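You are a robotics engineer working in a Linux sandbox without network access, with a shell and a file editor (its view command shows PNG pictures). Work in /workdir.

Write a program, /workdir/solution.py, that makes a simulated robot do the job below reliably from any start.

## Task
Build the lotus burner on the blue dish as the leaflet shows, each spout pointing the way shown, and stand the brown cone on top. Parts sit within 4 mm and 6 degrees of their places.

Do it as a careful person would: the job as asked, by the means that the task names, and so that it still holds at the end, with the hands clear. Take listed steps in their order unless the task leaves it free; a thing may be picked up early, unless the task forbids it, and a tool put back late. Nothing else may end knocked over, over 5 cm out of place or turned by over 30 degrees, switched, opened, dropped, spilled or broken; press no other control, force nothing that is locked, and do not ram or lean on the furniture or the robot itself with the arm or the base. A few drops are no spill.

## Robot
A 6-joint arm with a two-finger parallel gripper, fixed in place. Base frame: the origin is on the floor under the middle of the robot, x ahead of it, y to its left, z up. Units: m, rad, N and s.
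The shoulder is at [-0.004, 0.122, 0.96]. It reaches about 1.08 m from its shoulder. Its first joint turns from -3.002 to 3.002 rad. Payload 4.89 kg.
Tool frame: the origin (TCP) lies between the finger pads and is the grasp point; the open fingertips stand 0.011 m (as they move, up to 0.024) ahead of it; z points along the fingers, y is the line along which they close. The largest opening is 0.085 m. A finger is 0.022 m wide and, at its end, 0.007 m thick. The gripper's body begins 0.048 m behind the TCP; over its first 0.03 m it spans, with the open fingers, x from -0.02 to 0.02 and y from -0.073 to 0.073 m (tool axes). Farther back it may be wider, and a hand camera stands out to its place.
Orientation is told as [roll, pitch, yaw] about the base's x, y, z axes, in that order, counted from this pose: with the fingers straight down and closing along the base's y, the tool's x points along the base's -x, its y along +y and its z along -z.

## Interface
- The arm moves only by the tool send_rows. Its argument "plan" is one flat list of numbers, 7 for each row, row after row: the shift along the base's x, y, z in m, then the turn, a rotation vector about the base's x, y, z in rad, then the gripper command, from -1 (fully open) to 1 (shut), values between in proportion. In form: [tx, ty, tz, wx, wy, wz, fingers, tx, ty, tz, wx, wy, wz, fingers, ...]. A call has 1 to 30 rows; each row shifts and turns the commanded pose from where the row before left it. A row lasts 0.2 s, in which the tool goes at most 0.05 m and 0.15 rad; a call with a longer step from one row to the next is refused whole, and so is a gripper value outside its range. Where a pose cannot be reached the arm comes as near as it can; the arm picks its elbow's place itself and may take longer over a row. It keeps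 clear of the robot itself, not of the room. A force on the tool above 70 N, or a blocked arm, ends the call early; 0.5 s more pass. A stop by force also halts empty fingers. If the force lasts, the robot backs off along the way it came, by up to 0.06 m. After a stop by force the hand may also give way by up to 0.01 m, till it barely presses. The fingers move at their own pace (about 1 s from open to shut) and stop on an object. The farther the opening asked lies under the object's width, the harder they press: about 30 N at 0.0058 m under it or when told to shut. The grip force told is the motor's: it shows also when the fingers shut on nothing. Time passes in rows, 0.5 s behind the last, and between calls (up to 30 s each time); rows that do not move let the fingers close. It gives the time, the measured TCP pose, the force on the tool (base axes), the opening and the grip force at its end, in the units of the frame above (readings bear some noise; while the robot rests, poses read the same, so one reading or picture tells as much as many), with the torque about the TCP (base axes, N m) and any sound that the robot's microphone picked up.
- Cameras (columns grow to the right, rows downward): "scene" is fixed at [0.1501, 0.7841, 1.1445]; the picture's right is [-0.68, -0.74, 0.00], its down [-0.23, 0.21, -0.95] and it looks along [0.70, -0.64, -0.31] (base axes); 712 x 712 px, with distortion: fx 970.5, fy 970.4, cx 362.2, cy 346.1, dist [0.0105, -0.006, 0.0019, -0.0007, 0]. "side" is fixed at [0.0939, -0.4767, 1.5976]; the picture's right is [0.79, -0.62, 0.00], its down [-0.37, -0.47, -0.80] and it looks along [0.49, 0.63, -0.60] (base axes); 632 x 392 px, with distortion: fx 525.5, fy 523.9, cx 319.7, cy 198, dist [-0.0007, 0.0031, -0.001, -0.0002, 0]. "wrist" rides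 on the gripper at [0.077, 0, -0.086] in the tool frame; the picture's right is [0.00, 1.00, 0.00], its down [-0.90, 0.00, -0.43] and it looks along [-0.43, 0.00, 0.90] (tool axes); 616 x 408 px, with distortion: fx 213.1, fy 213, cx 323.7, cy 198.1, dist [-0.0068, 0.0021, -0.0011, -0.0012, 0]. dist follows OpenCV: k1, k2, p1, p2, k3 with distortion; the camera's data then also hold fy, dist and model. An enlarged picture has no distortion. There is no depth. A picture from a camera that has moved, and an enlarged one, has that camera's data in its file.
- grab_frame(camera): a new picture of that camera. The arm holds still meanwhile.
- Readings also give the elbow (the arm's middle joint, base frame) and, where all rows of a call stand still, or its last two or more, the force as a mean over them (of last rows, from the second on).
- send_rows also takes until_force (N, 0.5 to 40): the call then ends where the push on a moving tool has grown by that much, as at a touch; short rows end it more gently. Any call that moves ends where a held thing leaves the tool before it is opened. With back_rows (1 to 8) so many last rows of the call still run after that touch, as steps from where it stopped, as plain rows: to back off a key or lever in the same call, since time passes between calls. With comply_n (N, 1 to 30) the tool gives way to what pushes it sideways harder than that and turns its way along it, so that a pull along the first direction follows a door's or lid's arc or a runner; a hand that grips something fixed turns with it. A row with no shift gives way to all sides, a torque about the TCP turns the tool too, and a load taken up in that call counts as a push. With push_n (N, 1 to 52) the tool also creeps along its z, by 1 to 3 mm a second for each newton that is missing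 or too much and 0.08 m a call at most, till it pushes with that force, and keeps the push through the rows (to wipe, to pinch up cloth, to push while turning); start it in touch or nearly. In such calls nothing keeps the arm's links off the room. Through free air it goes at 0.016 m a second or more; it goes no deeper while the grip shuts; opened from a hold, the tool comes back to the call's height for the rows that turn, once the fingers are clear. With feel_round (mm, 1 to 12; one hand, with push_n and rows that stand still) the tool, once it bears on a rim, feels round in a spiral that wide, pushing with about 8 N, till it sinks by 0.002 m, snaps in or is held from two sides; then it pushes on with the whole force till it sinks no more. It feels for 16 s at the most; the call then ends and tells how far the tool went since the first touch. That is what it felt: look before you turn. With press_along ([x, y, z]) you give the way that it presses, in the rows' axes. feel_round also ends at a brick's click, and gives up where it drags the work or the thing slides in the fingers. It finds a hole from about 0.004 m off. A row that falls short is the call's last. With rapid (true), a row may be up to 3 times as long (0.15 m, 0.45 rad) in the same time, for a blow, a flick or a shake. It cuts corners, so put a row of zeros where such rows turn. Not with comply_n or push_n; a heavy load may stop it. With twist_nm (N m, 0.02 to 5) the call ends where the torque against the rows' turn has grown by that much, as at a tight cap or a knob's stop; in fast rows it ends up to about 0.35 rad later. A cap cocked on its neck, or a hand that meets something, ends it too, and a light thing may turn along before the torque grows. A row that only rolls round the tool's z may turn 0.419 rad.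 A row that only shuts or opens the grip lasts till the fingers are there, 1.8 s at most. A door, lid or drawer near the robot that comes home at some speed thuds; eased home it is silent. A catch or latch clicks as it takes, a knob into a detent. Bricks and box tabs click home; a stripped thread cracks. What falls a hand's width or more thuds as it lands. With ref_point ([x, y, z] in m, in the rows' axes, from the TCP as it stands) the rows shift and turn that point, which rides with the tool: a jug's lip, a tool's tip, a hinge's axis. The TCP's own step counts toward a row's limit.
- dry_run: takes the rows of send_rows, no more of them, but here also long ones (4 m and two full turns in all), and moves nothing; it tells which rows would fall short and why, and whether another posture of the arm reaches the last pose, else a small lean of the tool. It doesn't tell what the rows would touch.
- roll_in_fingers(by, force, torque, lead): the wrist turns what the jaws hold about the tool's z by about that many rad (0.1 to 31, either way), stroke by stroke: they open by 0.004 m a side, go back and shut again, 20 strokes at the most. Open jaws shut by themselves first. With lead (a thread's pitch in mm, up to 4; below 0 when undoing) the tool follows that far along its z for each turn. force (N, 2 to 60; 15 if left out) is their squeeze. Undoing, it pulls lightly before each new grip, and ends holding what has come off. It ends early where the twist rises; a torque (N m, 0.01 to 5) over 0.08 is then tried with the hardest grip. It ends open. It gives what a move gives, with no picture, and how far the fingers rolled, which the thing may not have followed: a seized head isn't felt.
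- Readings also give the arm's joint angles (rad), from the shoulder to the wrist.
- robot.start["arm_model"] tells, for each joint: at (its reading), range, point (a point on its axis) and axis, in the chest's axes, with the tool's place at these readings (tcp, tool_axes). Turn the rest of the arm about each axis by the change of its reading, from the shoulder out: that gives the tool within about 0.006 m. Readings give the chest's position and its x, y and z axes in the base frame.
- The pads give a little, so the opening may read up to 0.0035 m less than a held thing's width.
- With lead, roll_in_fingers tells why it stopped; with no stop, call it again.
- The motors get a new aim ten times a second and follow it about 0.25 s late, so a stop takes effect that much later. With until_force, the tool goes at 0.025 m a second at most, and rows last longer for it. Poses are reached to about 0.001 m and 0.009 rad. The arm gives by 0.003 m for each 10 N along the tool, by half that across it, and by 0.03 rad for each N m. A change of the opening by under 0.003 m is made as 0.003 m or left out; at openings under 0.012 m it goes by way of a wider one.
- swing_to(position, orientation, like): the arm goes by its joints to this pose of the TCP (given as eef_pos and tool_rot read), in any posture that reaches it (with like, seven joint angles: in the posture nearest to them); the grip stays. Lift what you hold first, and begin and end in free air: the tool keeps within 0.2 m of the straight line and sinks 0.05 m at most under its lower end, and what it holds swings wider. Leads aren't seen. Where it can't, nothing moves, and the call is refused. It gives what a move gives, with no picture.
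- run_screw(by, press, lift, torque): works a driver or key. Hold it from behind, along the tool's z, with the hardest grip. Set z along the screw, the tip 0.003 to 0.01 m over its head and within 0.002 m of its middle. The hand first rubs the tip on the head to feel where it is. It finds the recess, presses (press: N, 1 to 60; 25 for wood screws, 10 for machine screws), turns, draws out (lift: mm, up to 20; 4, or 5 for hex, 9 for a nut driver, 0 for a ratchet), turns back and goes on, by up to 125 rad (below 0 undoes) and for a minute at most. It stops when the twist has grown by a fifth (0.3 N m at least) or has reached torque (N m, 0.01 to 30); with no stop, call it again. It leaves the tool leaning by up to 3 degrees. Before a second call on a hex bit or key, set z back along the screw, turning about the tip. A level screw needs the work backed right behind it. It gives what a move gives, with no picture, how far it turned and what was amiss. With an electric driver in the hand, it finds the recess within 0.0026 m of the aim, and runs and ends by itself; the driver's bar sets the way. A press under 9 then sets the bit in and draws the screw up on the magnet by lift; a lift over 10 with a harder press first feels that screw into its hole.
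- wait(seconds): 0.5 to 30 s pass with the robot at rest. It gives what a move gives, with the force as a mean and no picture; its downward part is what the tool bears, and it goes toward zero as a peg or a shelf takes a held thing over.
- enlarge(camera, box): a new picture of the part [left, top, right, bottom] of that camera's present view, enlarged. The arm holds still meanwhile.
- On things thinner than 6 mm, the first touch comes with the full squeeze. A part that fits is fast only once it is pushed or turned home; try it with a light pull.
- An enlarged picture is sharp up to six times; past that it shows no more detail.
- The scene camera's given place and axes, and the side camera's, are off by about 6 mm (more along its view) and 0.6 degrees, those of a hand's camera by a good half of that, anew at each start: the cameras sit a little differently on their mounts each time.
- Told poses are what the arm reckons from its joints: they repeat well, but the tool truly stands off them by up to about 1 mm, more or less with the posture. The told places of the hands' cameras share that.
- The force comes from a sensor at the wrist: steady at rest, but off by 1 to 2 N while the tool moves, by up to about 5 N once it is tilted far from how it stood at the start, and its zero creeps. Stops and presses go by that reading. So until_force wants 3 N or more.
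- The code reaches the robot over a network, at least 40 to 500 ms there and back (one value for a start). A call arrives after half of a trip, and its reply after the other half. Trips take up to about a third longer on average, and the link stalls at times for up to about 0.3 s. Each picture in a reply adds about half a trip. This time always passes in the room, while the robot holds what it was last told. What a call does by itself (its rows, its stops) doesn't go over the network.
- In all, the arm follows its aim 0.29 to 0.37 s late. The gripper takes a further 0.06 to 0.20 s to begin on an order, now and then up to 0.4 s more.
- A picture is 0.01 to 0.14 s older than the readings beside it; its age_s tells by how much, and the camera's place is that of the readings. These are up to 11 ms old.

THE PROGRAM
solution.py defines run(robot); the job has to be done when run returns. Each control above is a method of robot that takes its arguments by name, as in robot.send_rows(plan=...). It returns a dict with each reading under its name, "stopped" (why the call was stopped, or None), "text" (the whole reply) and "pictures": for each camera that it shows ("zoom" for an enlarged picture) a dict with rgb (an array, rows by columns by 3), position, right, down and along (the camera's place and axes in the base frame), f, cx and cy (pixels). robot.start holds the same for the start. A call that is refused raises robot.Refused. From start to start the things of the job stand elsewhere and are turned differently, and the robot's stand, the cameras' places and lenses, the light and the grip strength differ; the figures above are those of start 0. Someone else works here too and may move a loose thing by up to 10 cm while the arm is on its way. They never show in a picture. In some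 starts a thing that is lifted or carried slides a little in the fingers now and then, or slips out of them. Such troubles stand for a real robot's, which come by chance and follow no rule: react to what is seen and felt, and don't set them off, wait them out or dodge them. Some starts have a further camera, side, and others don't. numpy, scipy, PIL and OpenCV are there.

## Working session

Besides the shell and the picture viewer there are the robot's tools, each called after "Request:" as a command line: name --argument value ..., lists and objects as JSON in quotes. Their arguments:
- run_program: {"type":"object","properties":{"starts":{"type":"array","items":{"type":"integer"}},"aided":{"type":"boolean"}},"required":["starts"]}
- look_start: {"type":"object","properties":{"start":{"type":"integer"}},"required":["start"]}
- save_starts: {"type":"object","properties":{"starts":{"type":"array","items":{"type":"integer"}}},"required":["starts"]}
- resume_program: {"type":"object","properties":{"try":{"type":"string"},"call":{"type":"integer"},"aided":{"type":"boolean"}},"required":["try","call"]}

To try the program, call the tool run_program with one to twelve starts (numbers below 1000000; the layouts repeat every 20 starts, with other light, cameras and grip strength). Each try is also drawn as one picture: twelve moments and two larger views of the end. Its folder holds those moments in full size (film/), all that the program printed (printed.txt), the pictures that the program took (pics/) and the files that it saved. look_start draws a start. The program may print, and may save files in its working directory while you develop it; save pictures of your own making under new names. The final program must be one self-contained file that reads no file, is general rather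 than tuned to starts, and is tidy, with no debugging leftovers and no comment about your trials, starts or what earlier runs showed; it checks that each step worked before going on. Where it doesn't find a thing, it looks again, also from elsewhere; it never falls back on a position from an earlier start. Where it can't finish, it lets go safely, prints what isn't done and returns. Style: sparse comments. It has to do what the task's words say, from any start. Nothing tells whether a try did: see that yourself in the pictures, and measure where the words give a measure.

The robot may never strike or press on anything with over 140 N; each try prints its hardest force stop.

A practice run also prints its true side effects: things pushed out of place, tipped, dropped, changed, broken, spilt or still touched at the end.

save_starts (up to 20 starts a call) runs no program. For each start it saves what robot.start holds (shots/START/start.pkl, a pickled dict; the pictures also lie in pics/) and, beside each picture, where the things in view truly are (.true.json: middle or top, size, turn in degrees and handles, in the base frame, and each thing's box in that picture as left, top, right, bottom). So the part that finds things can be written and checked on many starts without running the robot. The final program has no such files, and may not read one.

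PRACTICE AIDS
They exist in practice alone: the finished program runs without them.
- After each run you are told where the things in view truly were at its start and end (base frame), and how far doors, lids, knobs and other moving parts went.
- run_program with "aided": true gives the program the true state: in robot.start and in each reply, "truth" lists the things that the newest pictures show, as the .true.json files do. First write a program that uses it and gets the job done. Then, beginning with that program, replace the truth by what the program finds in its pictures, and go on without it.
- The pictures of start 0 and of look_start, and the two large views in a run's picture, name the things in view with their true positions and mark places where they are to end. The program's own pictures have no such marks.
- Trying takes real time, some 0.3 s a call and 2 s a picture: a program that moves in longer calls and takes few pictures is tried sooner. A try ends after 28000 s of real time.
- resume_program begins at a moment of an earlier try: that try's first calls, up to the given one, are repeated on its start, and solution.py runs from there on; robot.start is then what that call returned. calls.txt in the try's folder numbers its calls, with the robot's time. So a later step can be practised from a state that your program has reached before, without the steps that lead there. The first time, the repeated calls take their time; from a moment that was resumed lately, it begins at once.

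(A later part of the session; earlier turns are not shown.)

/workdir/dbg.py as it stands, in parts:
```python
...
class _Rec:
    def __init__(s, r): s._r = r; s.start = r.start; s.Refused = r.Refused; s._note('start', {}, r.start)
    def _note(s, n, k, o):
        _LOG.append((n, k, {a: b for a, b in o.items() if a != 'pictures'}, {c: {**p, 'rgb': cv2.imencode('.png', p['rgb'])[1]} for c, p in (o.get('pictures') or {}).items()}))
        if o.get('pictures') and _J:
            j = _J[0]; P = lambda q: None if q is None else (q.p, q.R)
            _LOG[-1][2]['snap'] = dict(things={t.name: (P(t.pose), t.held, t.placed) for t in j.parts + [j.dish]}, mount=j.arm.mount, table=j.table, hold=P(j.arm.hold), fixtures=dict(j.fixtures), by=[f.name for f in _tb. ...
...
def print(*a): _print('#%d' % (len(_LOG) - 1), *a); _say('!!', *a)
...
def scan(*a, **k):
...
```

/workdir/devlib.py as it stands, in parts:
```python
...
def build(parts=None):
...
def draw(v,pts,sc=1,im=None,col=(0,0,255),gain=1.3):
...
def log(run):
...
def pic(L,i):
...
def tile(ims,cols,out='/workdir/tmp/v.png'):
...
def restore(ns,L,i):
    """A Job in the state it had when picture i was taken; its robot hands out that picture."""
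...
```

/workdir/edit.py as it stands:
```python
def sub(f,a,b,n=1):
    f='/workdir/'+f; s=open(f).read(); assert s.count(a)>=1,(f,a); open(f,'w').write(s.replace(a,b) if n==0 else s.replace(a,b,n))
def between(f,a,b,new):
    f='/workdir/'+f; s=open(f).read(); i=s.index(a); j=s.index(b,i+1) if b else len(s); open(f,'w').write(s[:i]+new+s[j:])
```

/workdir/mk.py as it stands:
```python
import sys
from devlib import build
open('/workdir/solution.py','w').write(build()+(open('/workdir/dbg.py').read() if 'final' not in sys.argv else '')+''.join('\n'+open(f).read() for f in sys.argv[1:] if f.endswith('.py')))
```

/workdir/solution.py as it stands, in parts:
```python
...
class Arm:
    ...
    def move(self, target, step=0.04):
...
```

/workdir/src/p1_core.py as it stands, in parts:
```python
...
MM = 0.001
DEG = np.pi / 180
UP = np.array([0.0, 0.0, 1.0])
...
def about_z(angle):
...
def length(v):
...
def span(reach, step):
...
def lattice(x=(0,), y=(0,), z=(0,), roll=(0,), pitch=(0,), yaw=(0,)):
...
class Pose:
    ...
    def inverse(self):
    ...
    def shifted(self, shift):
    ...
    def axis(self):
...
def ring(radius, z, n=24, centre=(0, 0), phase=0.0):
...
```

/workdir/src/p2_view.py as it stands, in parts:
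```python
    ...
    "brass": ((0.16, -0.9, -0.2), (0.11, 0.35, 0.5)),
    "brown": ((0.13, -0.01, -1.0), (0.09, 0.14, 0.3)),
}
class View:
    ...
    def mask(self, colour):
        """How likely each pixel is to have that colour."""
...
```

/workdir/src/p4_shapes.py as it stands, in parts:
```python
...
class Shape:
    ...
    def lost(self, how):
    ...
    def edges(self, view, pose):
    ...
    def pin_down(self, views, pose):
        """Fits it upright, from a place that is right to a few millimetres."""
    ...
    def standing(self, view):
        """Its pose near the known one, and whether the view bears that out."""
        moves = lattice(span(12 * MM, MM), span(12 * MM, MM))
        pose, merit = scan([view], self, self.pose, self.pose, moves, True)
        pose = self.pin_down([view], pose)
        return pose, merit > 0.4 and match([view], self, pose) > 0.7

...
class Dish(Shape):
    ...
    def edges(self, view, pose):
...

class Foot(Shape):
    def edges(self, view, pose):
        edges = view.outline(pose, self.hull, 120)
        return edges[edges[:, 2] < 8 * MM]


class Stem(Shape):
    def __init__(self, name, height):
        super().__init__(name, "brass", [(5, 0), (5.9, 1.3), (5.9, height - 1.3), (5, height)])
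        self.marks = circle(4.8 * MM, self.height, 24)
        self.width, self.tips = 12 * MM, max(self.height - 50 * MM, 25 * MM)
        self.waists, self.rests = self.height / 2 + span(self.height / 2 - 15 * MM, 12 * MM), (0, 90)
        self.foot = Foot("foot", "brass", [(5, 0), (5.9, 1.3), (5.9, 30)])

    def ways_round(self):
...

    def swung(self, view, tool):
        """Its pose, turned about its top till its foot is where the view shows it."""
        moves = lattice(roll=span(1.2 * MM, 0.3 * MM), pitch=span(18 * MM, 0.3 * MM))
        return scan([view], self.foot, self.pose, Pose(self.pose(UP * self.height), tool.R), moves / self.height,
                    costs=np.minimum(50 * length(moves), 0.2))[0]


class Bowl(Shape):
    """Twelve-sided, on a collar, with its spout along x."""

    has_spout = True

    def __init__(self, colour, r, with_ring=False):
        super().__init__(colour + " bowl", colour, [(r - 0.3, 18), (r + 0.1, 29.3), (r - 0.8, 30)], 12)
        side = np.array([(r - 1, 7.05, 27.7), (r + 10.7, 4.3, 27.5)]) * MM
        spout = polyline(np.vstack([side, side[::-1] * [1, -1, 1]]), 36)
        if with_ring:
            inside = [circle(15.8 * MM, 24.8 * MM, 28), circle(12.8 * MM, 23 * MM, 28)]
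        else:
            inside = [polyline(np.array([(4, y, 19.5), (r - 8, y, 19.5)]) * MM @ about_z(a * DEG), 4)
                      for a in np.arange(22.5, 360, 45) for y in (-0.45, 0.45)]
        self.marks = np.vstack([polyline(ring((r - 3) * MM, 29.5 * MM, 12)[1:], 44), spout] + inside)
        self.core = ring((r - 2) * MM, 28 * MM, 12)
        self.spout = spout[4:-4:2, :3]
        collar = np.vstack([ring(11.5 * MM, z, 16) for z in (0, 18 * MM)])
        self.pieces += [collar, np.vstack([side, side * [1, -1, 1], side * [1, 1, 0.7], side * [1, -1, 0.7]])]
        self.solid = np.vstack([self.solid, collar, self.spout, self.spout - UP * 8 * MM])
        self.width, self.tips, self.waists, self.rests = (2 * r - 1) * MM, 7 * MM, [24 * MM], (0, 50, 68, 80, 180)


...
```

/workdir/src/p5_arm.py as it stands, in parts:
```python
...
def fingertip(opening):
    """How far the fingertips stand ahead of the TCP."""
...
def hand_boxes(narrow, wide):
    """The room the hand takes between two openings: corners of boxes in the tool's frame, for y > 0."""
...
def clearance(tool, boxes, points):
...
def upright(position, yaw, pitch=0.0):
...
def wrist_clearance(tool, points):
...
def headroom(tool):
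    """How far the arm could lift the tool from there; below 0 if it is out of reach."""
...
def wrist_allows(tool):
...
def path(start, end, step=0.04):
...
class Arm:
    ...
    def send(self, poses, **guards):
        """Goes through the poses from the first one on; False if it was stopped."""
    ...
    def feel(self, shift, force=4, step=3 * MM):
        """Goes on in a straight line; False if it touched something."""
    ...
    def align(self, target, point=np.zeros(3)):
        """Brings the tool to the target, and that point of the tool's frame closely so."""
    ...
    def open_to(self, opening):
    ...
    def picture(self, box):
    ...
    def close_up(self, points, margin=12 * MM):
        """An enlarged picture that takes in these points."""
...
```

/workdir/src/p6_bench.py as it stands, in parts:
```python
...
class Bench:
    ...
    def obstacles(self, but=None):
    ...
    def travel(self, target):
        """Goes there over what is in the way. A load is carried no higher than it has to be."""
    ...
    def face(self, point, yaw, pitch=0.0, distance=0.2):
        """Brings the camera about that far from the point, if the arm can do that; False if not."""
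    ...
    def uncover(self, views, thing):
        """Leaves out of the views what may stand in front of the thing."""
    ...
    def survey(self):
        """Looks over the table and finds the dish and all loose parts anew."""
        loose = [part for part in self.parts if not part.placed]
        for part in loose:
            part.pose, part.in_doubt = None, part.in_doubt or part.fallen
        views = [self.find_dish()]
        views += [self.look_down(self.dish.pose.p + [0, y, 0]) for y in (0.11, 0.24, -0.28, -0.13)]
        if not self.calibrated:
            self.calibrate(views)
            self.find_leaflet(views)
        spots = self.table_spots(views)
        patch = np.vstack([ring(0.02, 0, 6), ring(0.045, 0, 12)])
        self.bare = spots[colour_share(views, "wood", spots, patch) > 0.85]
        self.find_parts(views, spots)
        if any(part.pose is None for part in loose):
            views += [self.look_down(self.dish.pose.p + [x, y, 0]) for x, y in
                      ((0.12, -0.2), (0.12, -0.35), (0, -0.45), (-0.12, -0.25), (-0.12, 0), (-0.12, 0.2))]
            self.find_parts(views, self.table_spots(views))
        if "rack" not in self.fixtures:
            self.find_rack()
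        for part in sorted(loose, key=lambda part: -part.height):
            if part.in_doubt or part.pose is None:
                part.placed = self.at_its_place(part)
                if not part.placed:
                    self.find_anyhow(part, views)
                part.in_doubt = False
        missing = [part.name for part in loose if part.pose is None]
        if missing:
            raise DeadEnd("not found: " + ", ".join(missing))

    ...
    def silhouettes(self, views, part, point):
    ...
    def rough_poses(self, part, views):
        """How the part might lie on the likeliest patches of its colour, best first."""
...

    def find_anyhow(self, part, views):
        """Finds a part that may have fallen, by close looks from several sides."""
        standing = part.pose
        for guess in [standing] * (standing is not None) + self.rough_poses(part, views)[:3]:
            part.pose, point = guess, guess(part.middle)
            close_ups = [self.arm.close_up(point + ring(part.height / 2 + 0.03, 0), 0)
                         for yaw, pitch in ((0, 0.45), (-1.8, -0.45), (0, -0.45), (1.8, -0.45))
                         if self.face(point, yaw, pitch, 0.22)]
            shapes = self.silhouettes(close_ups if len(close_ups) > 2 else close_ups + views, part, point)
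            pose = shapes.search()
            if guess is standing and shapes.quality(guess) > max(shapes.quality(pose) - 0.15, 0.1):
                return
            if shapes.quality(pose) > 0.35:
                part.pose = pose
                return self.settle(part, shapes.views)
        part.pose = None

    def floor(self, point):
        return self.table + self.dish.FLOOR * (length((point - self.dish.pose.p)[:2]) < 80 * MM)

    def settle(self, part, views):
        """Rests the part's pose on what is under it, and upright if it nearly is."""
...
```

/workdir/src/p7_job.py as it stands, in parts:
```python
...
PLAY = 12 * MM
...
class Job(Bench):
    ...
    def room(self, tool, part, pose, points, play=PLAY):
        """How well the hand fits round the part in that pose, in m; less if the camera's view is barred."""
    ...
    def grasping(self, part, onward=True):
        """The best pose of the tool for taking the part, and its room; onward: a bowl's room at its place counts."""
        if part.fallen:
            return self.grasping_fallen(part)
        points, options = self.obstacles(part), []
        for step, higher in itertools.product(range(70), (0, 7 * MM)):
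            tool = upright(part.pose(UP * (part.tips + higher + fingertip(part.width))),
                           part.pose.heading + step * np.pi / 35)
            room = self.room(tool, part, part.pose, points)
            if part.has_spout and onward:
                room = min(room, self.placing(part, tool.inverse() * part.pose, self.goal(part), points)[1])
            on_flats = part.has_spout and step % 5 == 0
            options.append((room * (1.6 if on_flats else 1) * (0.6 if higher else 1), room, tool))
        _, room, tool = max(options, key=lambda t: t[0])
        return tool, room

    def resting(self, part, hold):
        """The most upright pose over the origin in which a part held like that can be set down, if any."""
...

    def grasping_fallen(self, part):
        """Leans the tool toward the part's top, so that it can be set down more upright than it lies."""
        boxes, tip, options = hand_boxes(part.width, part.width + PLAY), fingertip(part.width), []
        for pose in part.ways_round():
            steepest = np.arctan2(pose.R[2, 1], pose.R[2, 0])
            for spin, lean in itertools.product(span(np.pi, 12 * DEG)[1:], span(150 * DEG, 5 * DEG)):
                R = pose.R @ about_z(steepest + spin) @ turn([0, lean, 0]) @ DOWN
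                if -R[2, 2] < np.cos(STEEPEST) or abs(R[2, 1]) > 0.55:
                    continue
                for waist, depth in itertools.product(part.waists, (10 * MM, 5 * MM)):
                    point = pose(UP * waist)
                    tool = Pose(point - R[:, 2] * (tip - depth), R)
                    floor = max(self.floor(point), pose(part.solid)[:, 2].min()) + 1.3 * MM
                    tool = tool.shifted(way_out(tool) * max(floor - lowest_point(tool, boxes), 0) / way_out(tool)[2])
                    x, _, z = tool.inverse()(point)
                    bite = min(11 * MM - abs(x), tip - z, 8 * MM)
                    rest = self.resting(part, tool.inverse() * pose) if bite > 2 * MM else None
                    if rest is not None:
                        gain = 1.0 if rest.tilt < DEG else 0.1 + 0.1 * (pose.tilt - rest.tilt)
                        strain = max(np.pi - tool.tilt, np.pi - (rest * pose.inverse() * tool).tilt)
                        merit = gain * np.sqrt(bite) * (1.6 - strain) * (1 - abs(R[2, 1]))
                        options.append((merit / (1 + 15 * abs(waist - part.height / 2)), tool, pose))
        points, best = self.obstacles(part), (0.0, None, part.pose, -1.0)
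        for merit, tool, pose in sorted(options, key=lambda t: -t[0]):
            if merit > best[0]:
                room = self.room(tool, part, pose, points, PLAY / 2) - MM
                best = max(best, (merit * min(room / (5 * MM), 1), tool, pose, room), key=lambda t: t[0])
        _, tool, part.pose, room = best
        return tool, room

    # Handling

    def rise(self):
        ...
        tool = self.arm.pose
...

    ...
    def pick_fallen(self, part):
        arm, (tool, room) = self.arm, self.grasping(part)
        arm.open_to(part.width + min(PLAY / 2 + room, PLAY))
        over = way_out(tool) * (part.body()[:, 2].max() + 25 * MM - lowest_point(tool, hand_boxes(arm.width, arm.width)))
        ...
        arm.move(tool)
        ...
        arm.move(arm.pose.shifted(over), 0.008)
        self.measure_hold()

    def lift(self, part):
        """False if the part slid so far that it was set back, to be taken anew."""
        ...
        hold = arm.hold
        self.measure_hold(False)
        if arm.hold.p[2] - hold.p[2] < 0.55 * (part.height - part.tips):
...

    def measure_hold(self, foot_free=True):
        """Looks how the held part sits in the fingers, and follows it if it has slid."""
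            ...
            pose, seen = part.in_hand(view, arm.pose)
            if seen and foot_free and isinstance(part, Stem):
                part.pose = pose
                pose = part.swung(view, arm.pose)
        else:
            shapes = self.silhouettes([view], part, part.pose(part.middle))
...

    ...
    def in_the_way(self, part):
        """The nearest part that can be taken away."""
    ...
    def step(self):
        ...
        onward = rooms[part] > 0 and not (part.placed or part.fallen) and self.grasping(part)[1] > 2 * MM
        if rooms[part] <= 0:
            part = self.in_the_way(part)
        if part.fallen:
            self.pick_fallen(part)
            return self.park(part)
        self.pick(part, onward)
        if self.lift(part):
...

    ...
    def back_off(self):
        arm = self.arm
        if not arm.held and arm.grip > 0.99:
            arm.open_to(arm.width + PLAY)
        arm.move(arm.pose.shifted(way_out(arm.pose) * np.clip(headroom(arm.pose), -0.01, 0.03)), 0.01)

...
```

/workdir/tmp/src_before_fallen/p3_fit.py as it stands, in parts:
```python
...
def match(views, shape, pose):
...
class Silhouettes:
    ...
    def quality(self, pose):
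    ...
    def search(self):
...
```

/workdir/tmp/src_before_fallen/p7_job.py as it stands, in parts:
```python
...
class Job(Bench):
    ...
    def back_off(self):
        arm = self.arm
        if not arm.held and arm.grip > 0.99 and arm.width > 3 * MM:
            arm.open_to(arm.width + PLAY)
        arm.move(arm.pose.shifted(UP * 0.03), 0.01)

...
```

```bash
cd /workdir && python3 - <<'E'
from edit import *
s=open('src/p4_shapes.py').read()
a=s.index('class Foot(Shape):'); b=s.index('class Stem(Shape):'); s=s[:a]+s[b:]
a=s.index('    def swung(self'); b=s.index('class Bowl(Shape):'); s=s[:a].rstrip()+'\n\n\n'+s[b:]
s=s.replace('''        self.foot = Foot("foot", "brass", [(5, 0), (5.9, 1.3), (5.9, 30)])\n''','')
open('src/p4_shapes.py','w').write(s)
sub('src/p7_job.py','''            if seen and foot_free and isinstance(part, Stem):
                part.pose = pose
                pose = part.swung(view, arm.pose)
''','')
sub('src/p7_job.py','def measure_hold(self, foot_free=True):','def measure_hold(self):')
sub('src/p7_job.py','self.measure_hold(False)','self.measure_hold()')
E
for s in 126 131 136; do echo == $s; grep -n '!!\|DROPPED' runs/012_start$s/detail.txt | cut -c1-130 | head -12; done; echo == 133;  grep -n '!!\|DROPPED' runs/012_start133/detail.txt | cut -c1-130 | tail -14; cat t16.py
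```

```text
== 126
11:#40 DROPPED short stem
12:#42 !! the short stem slipped out of the fingers
20:#80 !! found short stem 90 true 90 q 0.37 [-1.  -0.8 -0.7
23:#81 !! the hand has no room to take the short stem
25:#83 !! the hand has no room to take the short stem
27:#85 !! the hand has no room to take the short stem
29:#87 !! the hand has no room to take the short stem
30:#91 !! Not done: short stem, medium stem, long stem, green bowl, yellow bowl, pink bowl, brown cone
31:#91 !! TRUE sho 25.3 tilt 90, med 204.8, lon 150.2, gre 271.7/12, yel 174.9/23, pin 306.1/-150, bro 168.2
32:#91 !! cpu 26 calls 92
== 131
25:#75 DROPPED medium stem
26:#77 !! the medium stem slipped out of the fingers
34:#117 !! found medium stem 90 true 90 q 0.55 [ 0.4  0.4 -0.3
38:#118 !! in the way of medium stem : short stem
46:#143 !! parked short stem 0 true 0
48:#144 !! the hand has no room to take the medium stem
50:#146 !! the hand has no room to take the medium stem
52:#148 !! the hand has no room to take the medium stem
54:#150 !! the hand has no room to take the medium stem
55:#154 !! Not done: short stem, medium stem, long stem, green bowl, yellow bowl, pink bowl, brown cone
56:#154 !! TRUE sho 155.4, med 105.8 tilt 90, lon 150.4, gre 165.6/-100, yel 250.5/130, pin 220.4/-76, bro 238.9
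57:#154 !! cpu 30 calls 155
== 136
27:#75 DROPPED medium stem
28:#77 !! the medium stem slipped out of the fingers
43:#115 !! found medium stem 90 true 90 q 0.78 [ 0.1  0.1 -0.3
47:#116 !! in the way of medium stem : pink bowl
52:#132 DROPPED pink bowl
53:#134 !! the pink bowl slipped out of the fingers
67:#172 !! found medium stem 90 true 90 q 0.78 [ 0.3 -0.4 -0.2
70:#180 !! found pink bowl 0 true 0 q 0.89 [-0.8 -0.8 -0.2
74:#181 !! in the way of medium stem : short stem
82:#203 !! parked short stem 0 true 0
84:#204 !! the hand has no room to take the medium stem
86:#206 !! the hand has no room to take the medium stem
== 133
131:#358 DROPPED long stem
132:#360 !! the long stem slipped out of the fingers
147:#398 !! found long stem 89 true 90 q 0.53 [0.7 0.1 1.2
151:#399 !! in the way of long stem : medium stem
154:#403 !! the medium stem is not where it was
169:#439 !! found long stem 89 true 90 q 0.52 [1.4 0.1 1.1
180:#465 !! found medium stem None true 74 q 0.32 
181:#465 !! not found: medium stem
196:#501 !! found long stem 89 true 90 q 0.51 [1.3 0.1 1. 
206:#527 !! found medium stem None true 74 q 0.32 
207:#527 !! not found: medium stem
208:#531 !! Not done: medium stem, long stem, green bowl, yellow bowl, pink bowl, brown cone
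209:#531 !! TRUE sho 0.9 tilt 2, med 32.0 tilt 74, lon 62.3 tilt 90, gre 287.8/-103, yel 246.1/88, pin 227.0/-15, bro 250.4
210:#531 !! cpu 131 calls 532
import sys,time
from drops import *
exec(build())
for s,L,name,c,tilt,idx in drops():
    if s=='134' or tilt==0: continue
    views=[]
    for i in idx:
        j=restore(globals(),L,i); views.append(j.arm.picture([0]*4))
    part=[p for p in j.parts if p.name==name][0]
    S=j.silhouettes(views,part,c); part.pose=S.search(); j.settle(part,views)
    t0=time.time(); tool,room=j.grasping(part); t1=time.time()
    if tool is None: print(s,name,tilt,'NO GRASP',round(t1-t0,1)); continue
    hold=tool.inverse()*part.pose; rest=j.resting(part,hold)
    print(s,name,tilt,'room',round(room*1000,1),'lean',round(180-tool.tilt/DEG),'cam up' if tool.R[2,0]>0 else 'cam down','yz',round(tool.R[2,1],2),'rest',round(rest.tilt/DEG),'lean then',round(180-(rest*hold.inverse()).tilt/DEG),'t',round(t1-t0,1))
```

```bash
cd /workdir && cat > t19.py <<'E'
from devlib import *
exec(build())
ims=[]
for run,i in (('012_start126',80),('012_start131',117),('012_start136',115),('012_start133',398)):
    L=log(run)
    idx=[k for k in range(i-12,i+1) if L[k][3]][-3:]
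    for k in idx:
        im=cv2.resize(pic(L,k)['rgb'][:,:,::-1].copy(),(493,329)); cv2.putText(im,run[-3:]+' '+str(k),(4,18),0,0.6,(0,0,255),2); ims.append(im)
tile(ims,3)
E
python3 t19.py
```

```text
(no output)
```

View /workdir/tmp/v.png

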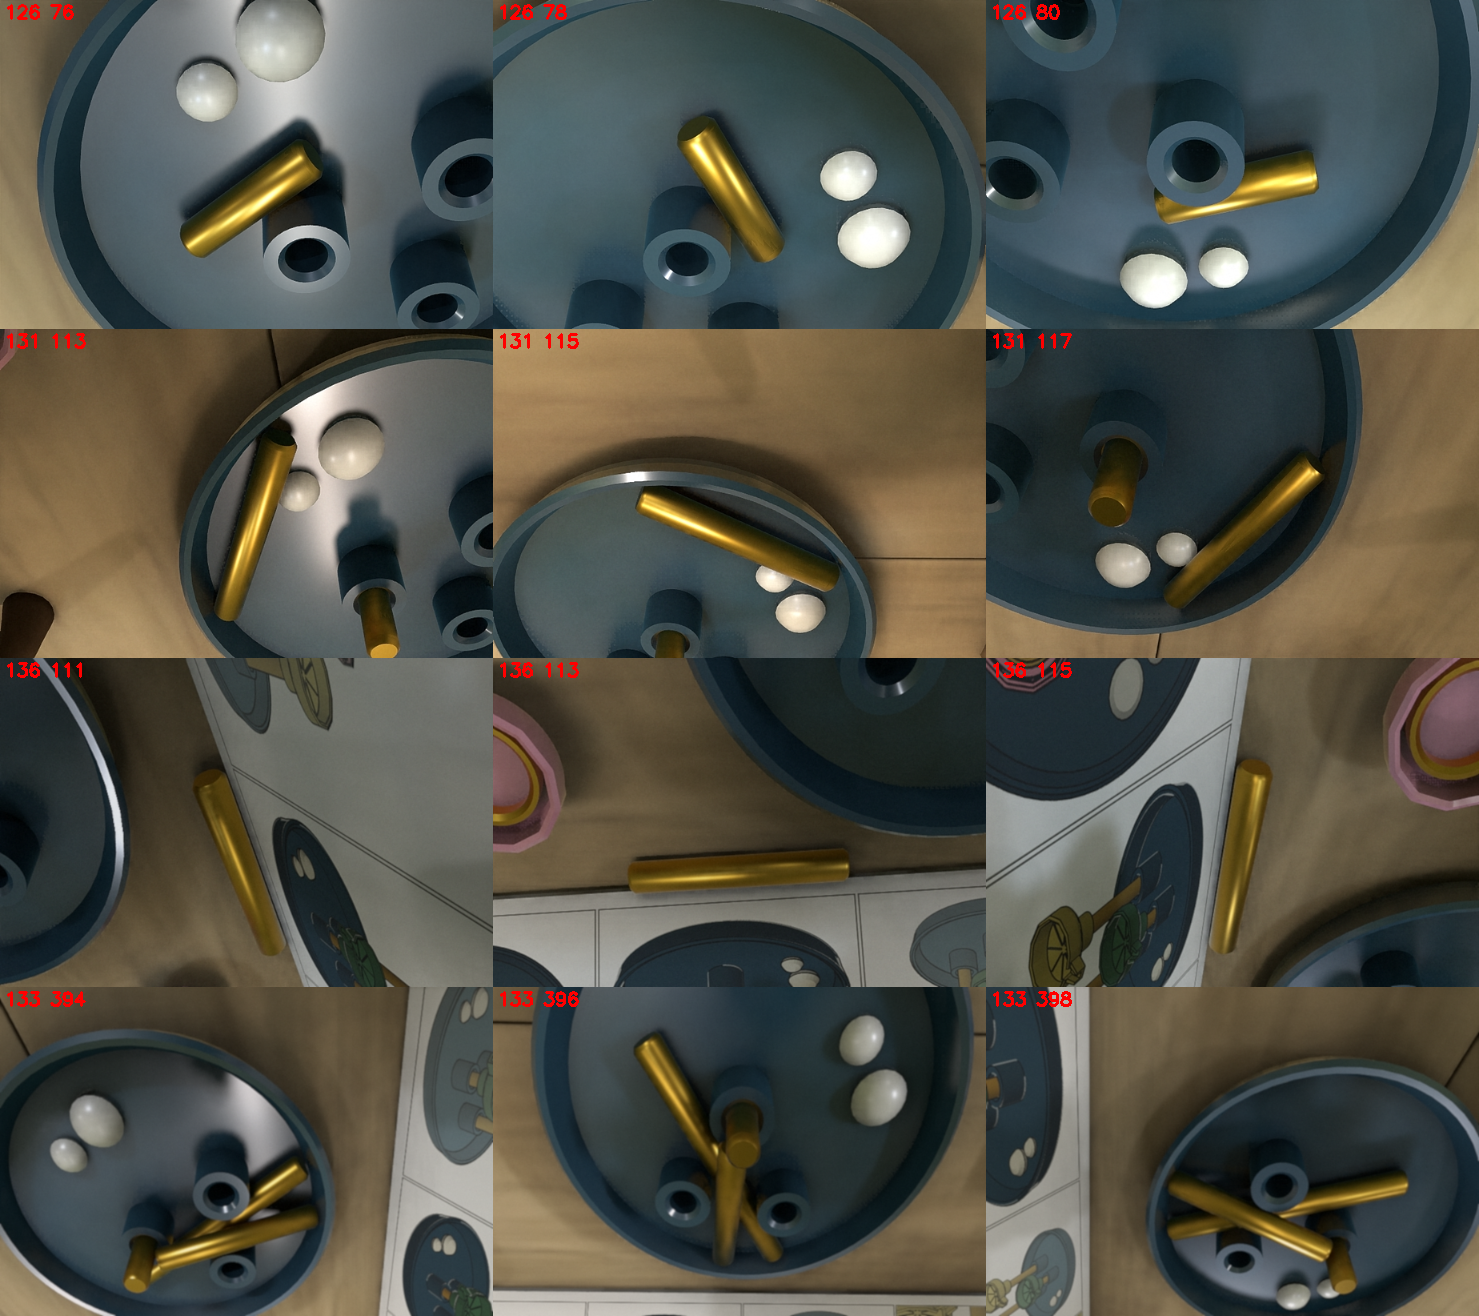

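```bash
cd /workdir && grep -n -B6 -A3 'not between' runs/012_start132/detail.txt | cut -c1-170; grep -n 'found brown' runs/012_start132/detail.txt | cut -c1-150; head -5 runs/012_start136/calls.txt | cut -c1-150; sed -n 74,82p runs/012_start136/calls.txt | cut -c1-120
```

```text
193-#574 PLACED pink bowl [-0.68  0.17 -0.    0.    0.   -0.68] t 1015.5
194-#575 grasp brown cone ('yaw', -93, 'lean', 0, 'in part', 0) room 12.0
195-#575 grasp brown cone ('yaw', -93, 'lean', 0, 'in part', 0) room 12.0
196-#577 grasp brown cone ('yaw', -93, 'lean', 0, 'in part', 0) room 12.0
197-#579   sight brown cone True 0.97 0.57 [-0.11 -0.03] 0.0 vs truth [-0.4 -0.6 -0.2] 
198-#584   sight brown cone False 0.62 0.38 [4.25 4.32] 0.0 vs truth [-0.4 -0.6 -0.2] 
199:#584 !! the brown cone is not between the fingers
200-#598   sight brown cone False 0.7 0.3 [-7.    3.24] 0.0 vs truth [  96.9 -105.   130.8] 
201-#600   sight brown cone False 0.76 0.42 [4.87 1.35] 0.0 vs truth [  96.9 -105.   130.8] 
202-#602   sight brown cone False 0.86 0.5 [-0.98  0.81] 0.0 vs truth [  96.9 -105.   130.8] 
205:#610 !! found brown cone 0 true 0 q 0.91 [-0.2 -0.5 -0.2
223:#674 !! found brown cone 77 true 76 q 0.8 [ 0.7  0.5 -4.8
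242:#733 !! found brown cone 82 true 75 q 0.91 [-0.7  0.2 -4.3
260:#795 !! found brown cone 81 true 76 q 0.92 [-0.7 -0.5 -2.4
278:#859 !! found brown cone 79 true 76 q 0.91 [-1.2  0.  -2.6
296:#923 !! found brown cone 77 true 76 q 0.92 [-0.7 -1.2 -1.2
314:#983 !! found brown cone 90 true 76 q 0.87 [-1.2 -0.  -4.4
334:#1052 !! found brown cone 92 true 76 q 0.76 [-0.5  0.6 -4.9
352:#1112 !! found brown cone 101 true 76 q 0.86 [-0.3 -0.4 -4.9
372:#1176 !! found brown cone 87 true 76 q 0.81 [-0.6 -0.5 -2.7
390:#1241 !! found brown cone 100 true 77 q 0.88 [ 1.3 -0.3 -5.2
411:#1309 !! found brown cone 85 true 77 q 0.94 [-0.3 -1.4 -1.6
1 1.5 s send_rows
2 1.7 s grab_frame
3 6.1 s send_rows
4 6.4 s enlarge
5 9.2 s send_rows
74 124.2 s wait
75 125.7 s send_rows
76 126.9 s wait
77 128.7 s wait
78 130.2 s send_rows
79 131.2 s send_rows
80 132.7 s send_rows
81 134.1 s send_rows
82 139.4 s send_rows
```

```bash
cd /workdir && cat > t20.py <<'E'
from devlib import *
exec(build())
L=log('012_start132'); ims=[]
for i in (579,584):
    j=restore(globals(),L,i); v=j.arm.picture([0]*4); part=j.parts[-1]
    im=draw(v,part.pose(part.edges(v,part.pose)[:,:3]),1)
    j.uncover([v],part)
    moves = lattice(span(12 * MM, MM), span(12 * MM, MM))
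    print(i,scan([v],part,part.pose,part.pose,moves,True)[1],scan([v],part,part.pose,part.pose,lattice(),True)[1],match([v],part,part.pose))
    m=(np.dstack([v.mask('brown'),v.hidden,v.mask('wood')])*255).astype(np.uint8)
    ims+=[im,m]
tile(ims,2)
E
python3 t20.py
```

```text
579 0.9108517169952393 0.8429021239280701 0.9475930333137512
584 0.5638417932722304 0.3339446783065796 0.9547386169433594
```

View /workdir/tmp/v.png

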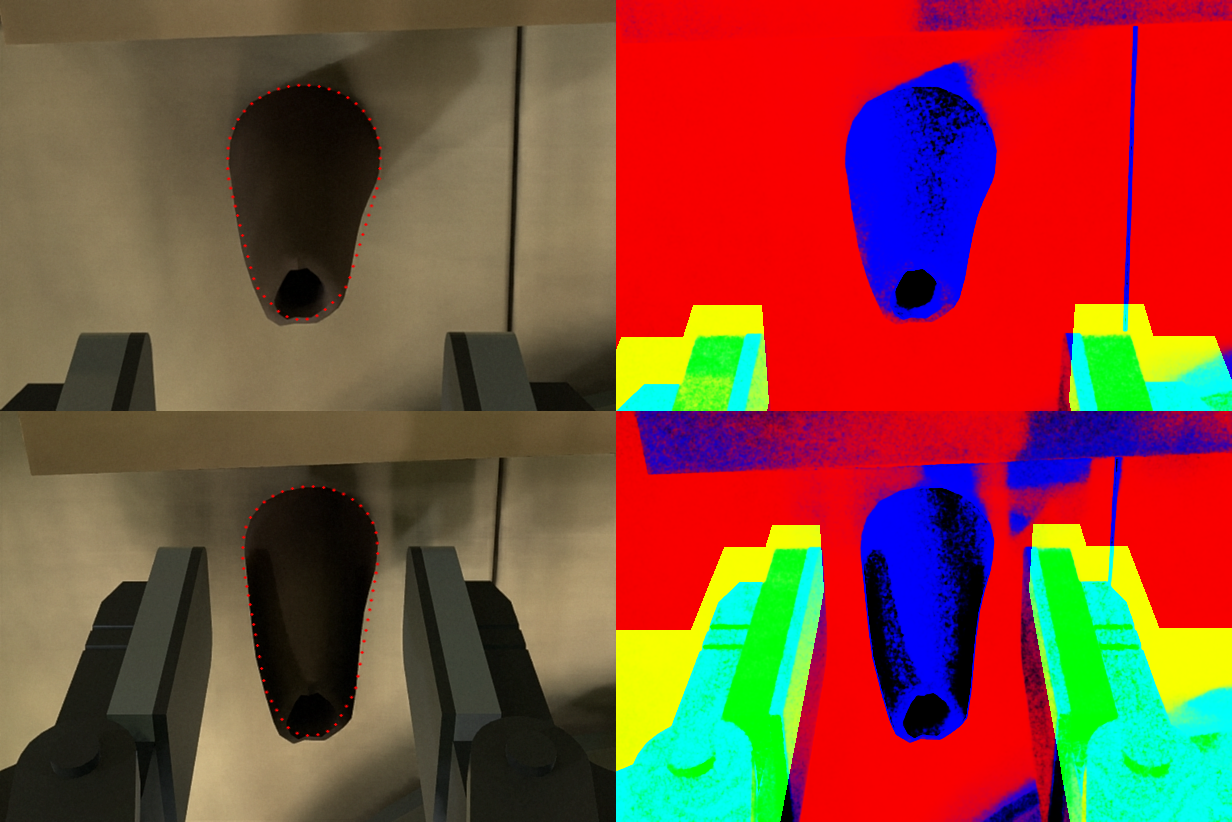

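```bash
cd /workdir && cat reg.py && cat edit.py && python3 - <<'E'
from edit import *
sub('src/p2_view.py','"brown": ((0.13, -0.01, -1.0), (0.09, 0.14, 0.3)),','"brown": ((0.13, -0.01, -1.25), (0.09, 0.14, 0.42)),')
sub('src/p4_shapes.py','''        pose = self.pin_down([view], pose)
        return pose, merit > 0.4''','''        pose = max((self.pin_down([view], p) for p in (pose, self.pose)), key=lambda p: match([view], self, p))
        return pose, merit > 0.4''')
sub('src/p4_shapes.py','self.waists, self.rests = self.height / 2 + span(self.height / 2 - 15 * MM, 12 * MM), (0, 90)','self.waists, self.rests = np.linspace(0, self.height, 9), (0, 90)')
sub('src/p6_bench.py','                part.in_doubt = False\n','                part.in_doubt = part.pose is None\n')
between('src/p6_bench.py','    def find_anyhow','    def floor','''    def find_anyhow(self, part, views):
        """Finds a part that may have fallen, by close looks from several sides."""
        standing, best = part.pose, (0.2, None, None)
        for guess in [standing] * (standing is not None) + self.rough_poses(part, views)[:3]:
            part.pose, point = guess, guess(part.middle)
            close_ups = [self.arm.close_up(point + ring(part.height / 2 + 0.03, 0), 0)
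                         for yaw, pitch in ((0, 0.45), (-1.8, -0.45), (0, -0.45), (1.8, -0.45))
                         if self.face(point, yaw, pitch, 0.22)]
            shapes = self.silhouettes(close_ups if len(close_ups) > 2 else close_ups + views, part, point)
            pose = shapes.search()
            if guess is standing and shapes.quality(guess) > max(shapes.quality(pose) - 0.15, 0.1):
                return
            best = max(best, (shapes.quality(pose), pose, shapes.views), key=lambda t: t[0])
            if best[0] > 0.35:
                break
        _, part.pose, close_ups = best
        if part.pose is not None:
            self.settle(part, close_ups)

''')
E
grep -n 'def find_anyhow' -A24 src/p6_bench.py | tail -8; python3 t20.py
```

```text
"""offline regression of sight / measure_hold over logged pictures"""
import sys,re,time
from devlib import *
from multiprocessing import Pool
exec(build())
def err(part,t):
    c=part.pose(UP*(0.042 if 'cone' in part.name else part.height)/2+np.array([0.006*part.has_spout,0,0]))
    return (c-t['centre'])*1000, (wrap(part.pose.heading-t['yaw']*DEG)/DEG if part.has_spout else 0.0)
def one(d):
    cv2.setNumThreads(1)
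    L=pickle.load(open(d+'/log.pkl','rb')); out=[]
    for l in open(d+'/detail.txt'):
        m=re.match(r'#(\d+)\s+(sight (\w+ \w+)|hold) (True|False)',l)
        if not m: continue
        i=int(m[1])
        if 'snap' not in L[i][2]: continue
        kind='sight' if m[3] else 'hold'
        if kind not in sys.argv: continue
        j=restore(globals(),L,i); part=[p for p in j.parts if p.name==m[3]][0] if m[3] else j.arm.held
        t=tru(L,i,part.name)
        if t is None or part.pose is None: continue
        before=err(part,t); t0=time.time(); h=part.pose
        r=j.sight(part) if m[3] else j.measure_hold('lift' not in L[i][2]['snap']['by'])
        e=err(part,t)
        out.append((d[-12:],i,kind,part.name,bool(r),before,e,part.pose.tilt/DEG-t.get('tilt',0),time.time()-t0))
    return out
if __name__=='__main__':
    ds=[d for a in sys.argv[1:] if a[0]=='0' for d in sorted(glob.glob(f'runs/{a}*')) if os.path.exists(d+'/detail.txt') and os.path.exists(d+'/log.pkl')]
    with Pool(2) as p: R=sum(p.map(one,ds,1),[])
    for r in R:
        if not r[4] or length(r[6][0])>2.8 or abs(r[6][1])>2.5 or abs(r[7])>2.5: print(*r[:5],'before',r[5][0].round(1),round(r[5][1]),'after',r[6][0].round(1),round(r[6][1],1),'dtilt',round(r[7],1))
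    for k in ('sight','hold'):
        for n in ('stem','bowl','cone'):
            q=[r for r in R if r[2]==k and n in r[3] and r[4]]
            if q: print(k,n,len(q),'pos med/95',np.percentile([length(r[6][0]) for r in q],[50,95]),'yaw',np.percentile([abs(r[6][1]) for r in q],[50,95]),'tilt',np.percentile([abs(r[7]) for r in q],[50,95]),'t',round(np.mean([r[8] for r in q]),2))
def sub(f,a,b,n=1):
    f='/workdir/'+f; s=open(f).read(); assert s.count(a)>=1,(f,a); open(f,'w').write(s.replace(a,b) if n==0 else s.replace(a,b,n))
def between(f,a,b,new):
    f='/workdir/'+f; s=open(f).read(); i=s.index(a); j=s.index(b,i+1) if b else len(s); open(f,'w').write(s[:i]+new+s[j:])
300-            self.settle(part, close_ups)
301-
302-    def floor(self, point):
303-        return self.table + self.dish.FLOOR * (length((point - self.dish.pose.p)[:2]) < 80 * MM)
304-
305-    def settle(self, part, views):
306-        """Rests the part's pose on what is under it, and upright if it nearly is."""
307-        part.pose = pose = min(part.ways_round(), key=lambda pose: pose.tilt)
579 0.9673938751220703 0.9673938751220703 0.9475930333137512
584 0.9370769262313843 0.8724867701530457 0.9547386169433594
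```

```bash
cd /workdir && python3 - <<'E'
from edit import *
sub('src/p7_job.py','''        if part.fallen:
            return self.grasping_fallen(part)
        points, options = self.obstacles(part), []
''','''        points, options = self.obstacles(part), []
        if part.fallen:
            return self.grasping_fallen(part, points)
''')
sub('src/p7_job.py','def grasping_fallen(self, part):','def grasping_fallen(self, part, points):')
sub('src/p7_job.py','points, best = self.obstacles(part), (0.0, None, part.pose, -1.0)','best = (0.0, None, part.pose, -1.0)')
sub('src/p7_job.py','room = self.room(tool, part, pose, points, PLAY / 2) - MM','room = self.room(tool, part, pose, points, PLAY / 3) - MM')
sub('src/p7_job.py','min(PLAY / 2 + room, PLAY)','min(PLAY / 3 + room, PLAY)')
sub('src/p7_job.py','''    # Handling
''','''    def rolling(self, part):
        """For a part that lies against a fixture: the tool's pose on top of it, and a stroke that rolls it off."""
        if self.grasping_fallen(part, np.vstack([self.dish.body(), *self.fixtures.values()]))[1] > 0:
            return None
        points, boxes, body, options = self.obstacles(part), hand_boxes(0, 0), part.body(), []
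        across = np.arctan2(part.pose.axis[1], part.pose.axis[0]) + np.pi / 2
        for waist, side, flip, back in itertools.product(part.waists, (1, -1), (0, np.pi), span(8 * MM, 2 * MM)):
            point, way = part.pose(UP * waist), side * about_z(across)[:, 0]
            top = body[length((body - point)[:, :2]) < 13 * MM, 2].max()
            tool = upright([*(point - back * way)[:2], top + fingertip(0)], across + flip)
            roll = way * (back + 9 * MM)
            if wrist_allows(tool) and headroom(tool) > 0.05 and all(
                    min(clearance(t, boxes, points), wrist_clearance(t, points)) > MM
                    for t in (tool, tool.shifted(roll), tool.shifted(2 * roll))):
                gain = length(points - point - roll).min() - length(points - point).min()
                options.append((gain - 0.1 * abs(waist - part.height / 2), tool, 2 * roll))
        return max(options, key=lambda t: t[0])[1:] if options else None

    # Handling
''')
sub('src/p7_job.py','''    def lift(self, part):''','''    def roll(self, part, tool, stroke):
        arm = self.arm
        arm.open_to(0)
        self.travel(tool.shifted(UP * 30 * MM))
        arm.align(tool.shifted(UP * 8 * MM))
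        if not arm.feel(-UP * 11 * MM, 3, 2 * MM):
            arm.send(path(arm.pose, arm.pose.shifted(stroke), MM), push_n=3)
        raise part.lost("lay cornered and has to be found anew")

    def lift(self, part):''')
sub('src/p7_job.py','''        if rooms[part] <= 0:
            part = self.in_the_way(part)
''','''        if rooms[part] <= 0:
            stroke = part.fallen and self.rolling(part)
            if stroke:
                return self.roll(part, *stroke)
            part = self.in_the_way(part)
''')
sub('src/p7_job.py','''        if not arm.held and arm.grip > 0.99:
''','''        if not arm.held and arm.grip > 0.99 and arm.width > 3 * MM:
''')
E
cat > t21.py <<'E'
from devlib import *
import time
exec(build())
for run,i,nm in (('012_start126',80,'short'),('012_start131',117,'medium'),('012_start136',115,'medium'),('012_start133',398,'long')):
    L=log(run); k=[k for k in range(i+1,len(L)) if L[k][3]][0]
    j=restore(globals(),L,k); part=[p for p in j.parts if p.name.startswith(nm)][0]
    t0=time.time(); tool,room=j.grasping(part); t1=time.time()
    print(run,nm,round(part.pose.tilt/DEG),'room',round(room*1000,1),'t',round(t1-t0),tool and ('lean',round(180-tool.tilt/DEG),'at',part.pose.inverse()(tool.p+tool.axis*0.018)*1000,'rest',round(j.resting(part,tool.inverse()*part.pose).tilt/DEG)))
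    r=j.rolling(part); print('   roll',r and (part.pose.inverse()(r[0].p)*1000,r[1]*1000),round(time.time()-t1))
E
python3 t21.py
```

```text
012_start126 short 90 room 3.0 t 1 ('lean', 45, 'at', array([-6.49, -3.04, 43.24]), 'rest', 0)
   roll None 1
012_start131 medium 90 room -1000.0 t 1 None
   roll (array([-29.61,  -4.02,  61.66]), array([ 23.12, -11.89,  -0.  ])) 2
012_start136 medium 90 room -1000.0 t 1 None
   roll (array([-24.3 ,  17.94,  41.01]), array([-29.91,  -2.36,  -0.  ])) 2
012_start133 long 89 room 6.3 t 1 ('lean', 34, 'at', array([ -4.57,  -0.32, 115.85]), 'rest', 0)
   roll None 1
```

```bash
cd /workdir && python3 - <<'E'
from edit import *
sub('src/p7_job.py','''        if not arm.held and arm.grip > 0.99 and arm.width > 3 * MM:
''','''        if not arm.held and arm.grip > 0.99:
''')
sub('src/p7_job.py','''        raise part.lost("lay cornered''','''        arm.move(arm.pose.shifted(UP * 20 * MM), 0.005)
        raise part.lost("lay cornered''')
sub('dbg.py',"s._r = r; s.start = r.start; s.Refused = r.Refused; s._note('start', {}, r.start)","""
        s._r = r; s.start = r.start; s.Refused = r.Refused
        if 'wrist' not in (s.start.get('pictures') or {}):
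            s.start = {**r.wait(seconds=0.5), 'pictures': {c: r.grab_frame(camera=c)['pictures'][c] for c in ('scene', 'wrist')}}
        s._note('start', {}, s.start)""")
E
sed -i 's/def __init__(s, r): $/def __init__(s, r):/' dbg.py; python3 mk.py; python3 -c "import ast;ast.parse(open('solution.py').read())"; sed -n 76,80p runs/012_start131/calls.txt
```

```text
76 115.2 s wait
77 116.8 s wait
78 118.2 s send_rows
79 119.1 s send_rows
80 120.4 s send_rows
```

Request:
resume_program --try "012_start136" --call 80 --aided true

```text
start 136: the program ran to its end; ended at 887 s after 411 calls; force stops 0; side effects: none; picture: runs/014_start136/film.png
truly, at the start (base frame, m): short brass stem middle [0.506, 0.404, 0.763], turned 95.0 degrees; green leaf bowl middle [0.652, -0.011, 0.755], turned 106.0 degrees; medium brass stem middle [0.64, 0.407, 0.781], turned 93.0 degrees; yellow leaf bowl middle [0.615, 0.096, 0.755], turned -96.0 degrees; long brass stem middle [0.685, 0.41, 0.799], turned 93.0 degrees; pink leaf bowl middle [0.745, 0.1, 0.755], turned -109.0 degrees; brown smoke-fall cone middle [0.531, 0.353, 0.761], turned 17.0 degrees
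truly, at the end (base frame, m): short brass stem middle [0.675, 0.24, 0.772], turned 92.0 degrees; green leaf bowl middle [0.67, 0.242, 0.796], turned 166.0 degrees; medium brass stem middle [0.715, 0.216, 0.79], turned 126.0 degrees; yellow leaf bowl middle [0.711, 0.219, 0.832], turned 150.0 degrees; long brass stem middle [0.718, 0.264, 0.808], turned 92.0 degrees; pink leaf bowl middle [0.717, 0.259, 0.868], turned -93.0 degrees; brown smoke-fall cone middle [0.718, 0.265, 0.892], turned 15.0 degrees; blue pond dish middle [0.685, 0.245, 0.754], turned -87.0 degrees; burner leaflet middle [0.897, 0.233, 0.873], turned -85.0 degrees
truly, parts that move: sampler box lid flap turns from 90 (shut) to 0 (open) degrees: 0 at the start, 0 to 0 on the way, 0 at the end; sampler box left lid wing turns from 90 (shut) to 0 (open) degrees: 0 at the start, 0 to 0 on the way, 0 at the end; sampler box lid turns from 90 (shut) to 0 (open) degrees: 0 at the start, 0 to 0 on the way, 0 at the end; sampler box right lid wing turns from 90 (shut) to 0 (open) degrees: 0 at the start, 0 to 0 on the way, 0 at the end; sampler box back wall turns from 90 (shut) to 0 (open) degrees: -0 at the start, -0 to -0 on the way, -0 at the end; sampler box left back ear turns from 90 (shut) to 0 (open) degrees: 0 at the start, 0 to 0 on the way, 0 at the end; sampler box right back ear turns from 90 (shut) to 0 (open) degrees: 0 at the start, 0 to 0 on the way, 0 at the end; sampler box left side turns from 90 (shut) to 0 (open) degrees: 0 at the start, 0 to 0 on the way, 0 at the end
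#46 found medium stem 89 true 90 q 0.79 [ 0.3 -0.3  0.8
#63 the medium stem lay cornered and has to be found anew
#101 found medium stem 89 true 90 q 0.84 [-0.4  0.1  0.5
#114 hold medium stem True [ 6.78  0.   10.65] [ 0.    8.38 -0.  ]
#120 heard: thud
#128 the medium stem is not where it was put
#164 found medium stem 89 true 90 q 0.84 [ 0.2 -0.   0.5
#192 parked medium stem 0 true 180
#408 The burner is built.
#408 TRUE sho 0.5, med 0.8 tilt 180, lon 0.3, gre 0.6/1, yel 0.9/1, pin 1.4/0, bro 1.2
#408 cpu 88 calls 409
```

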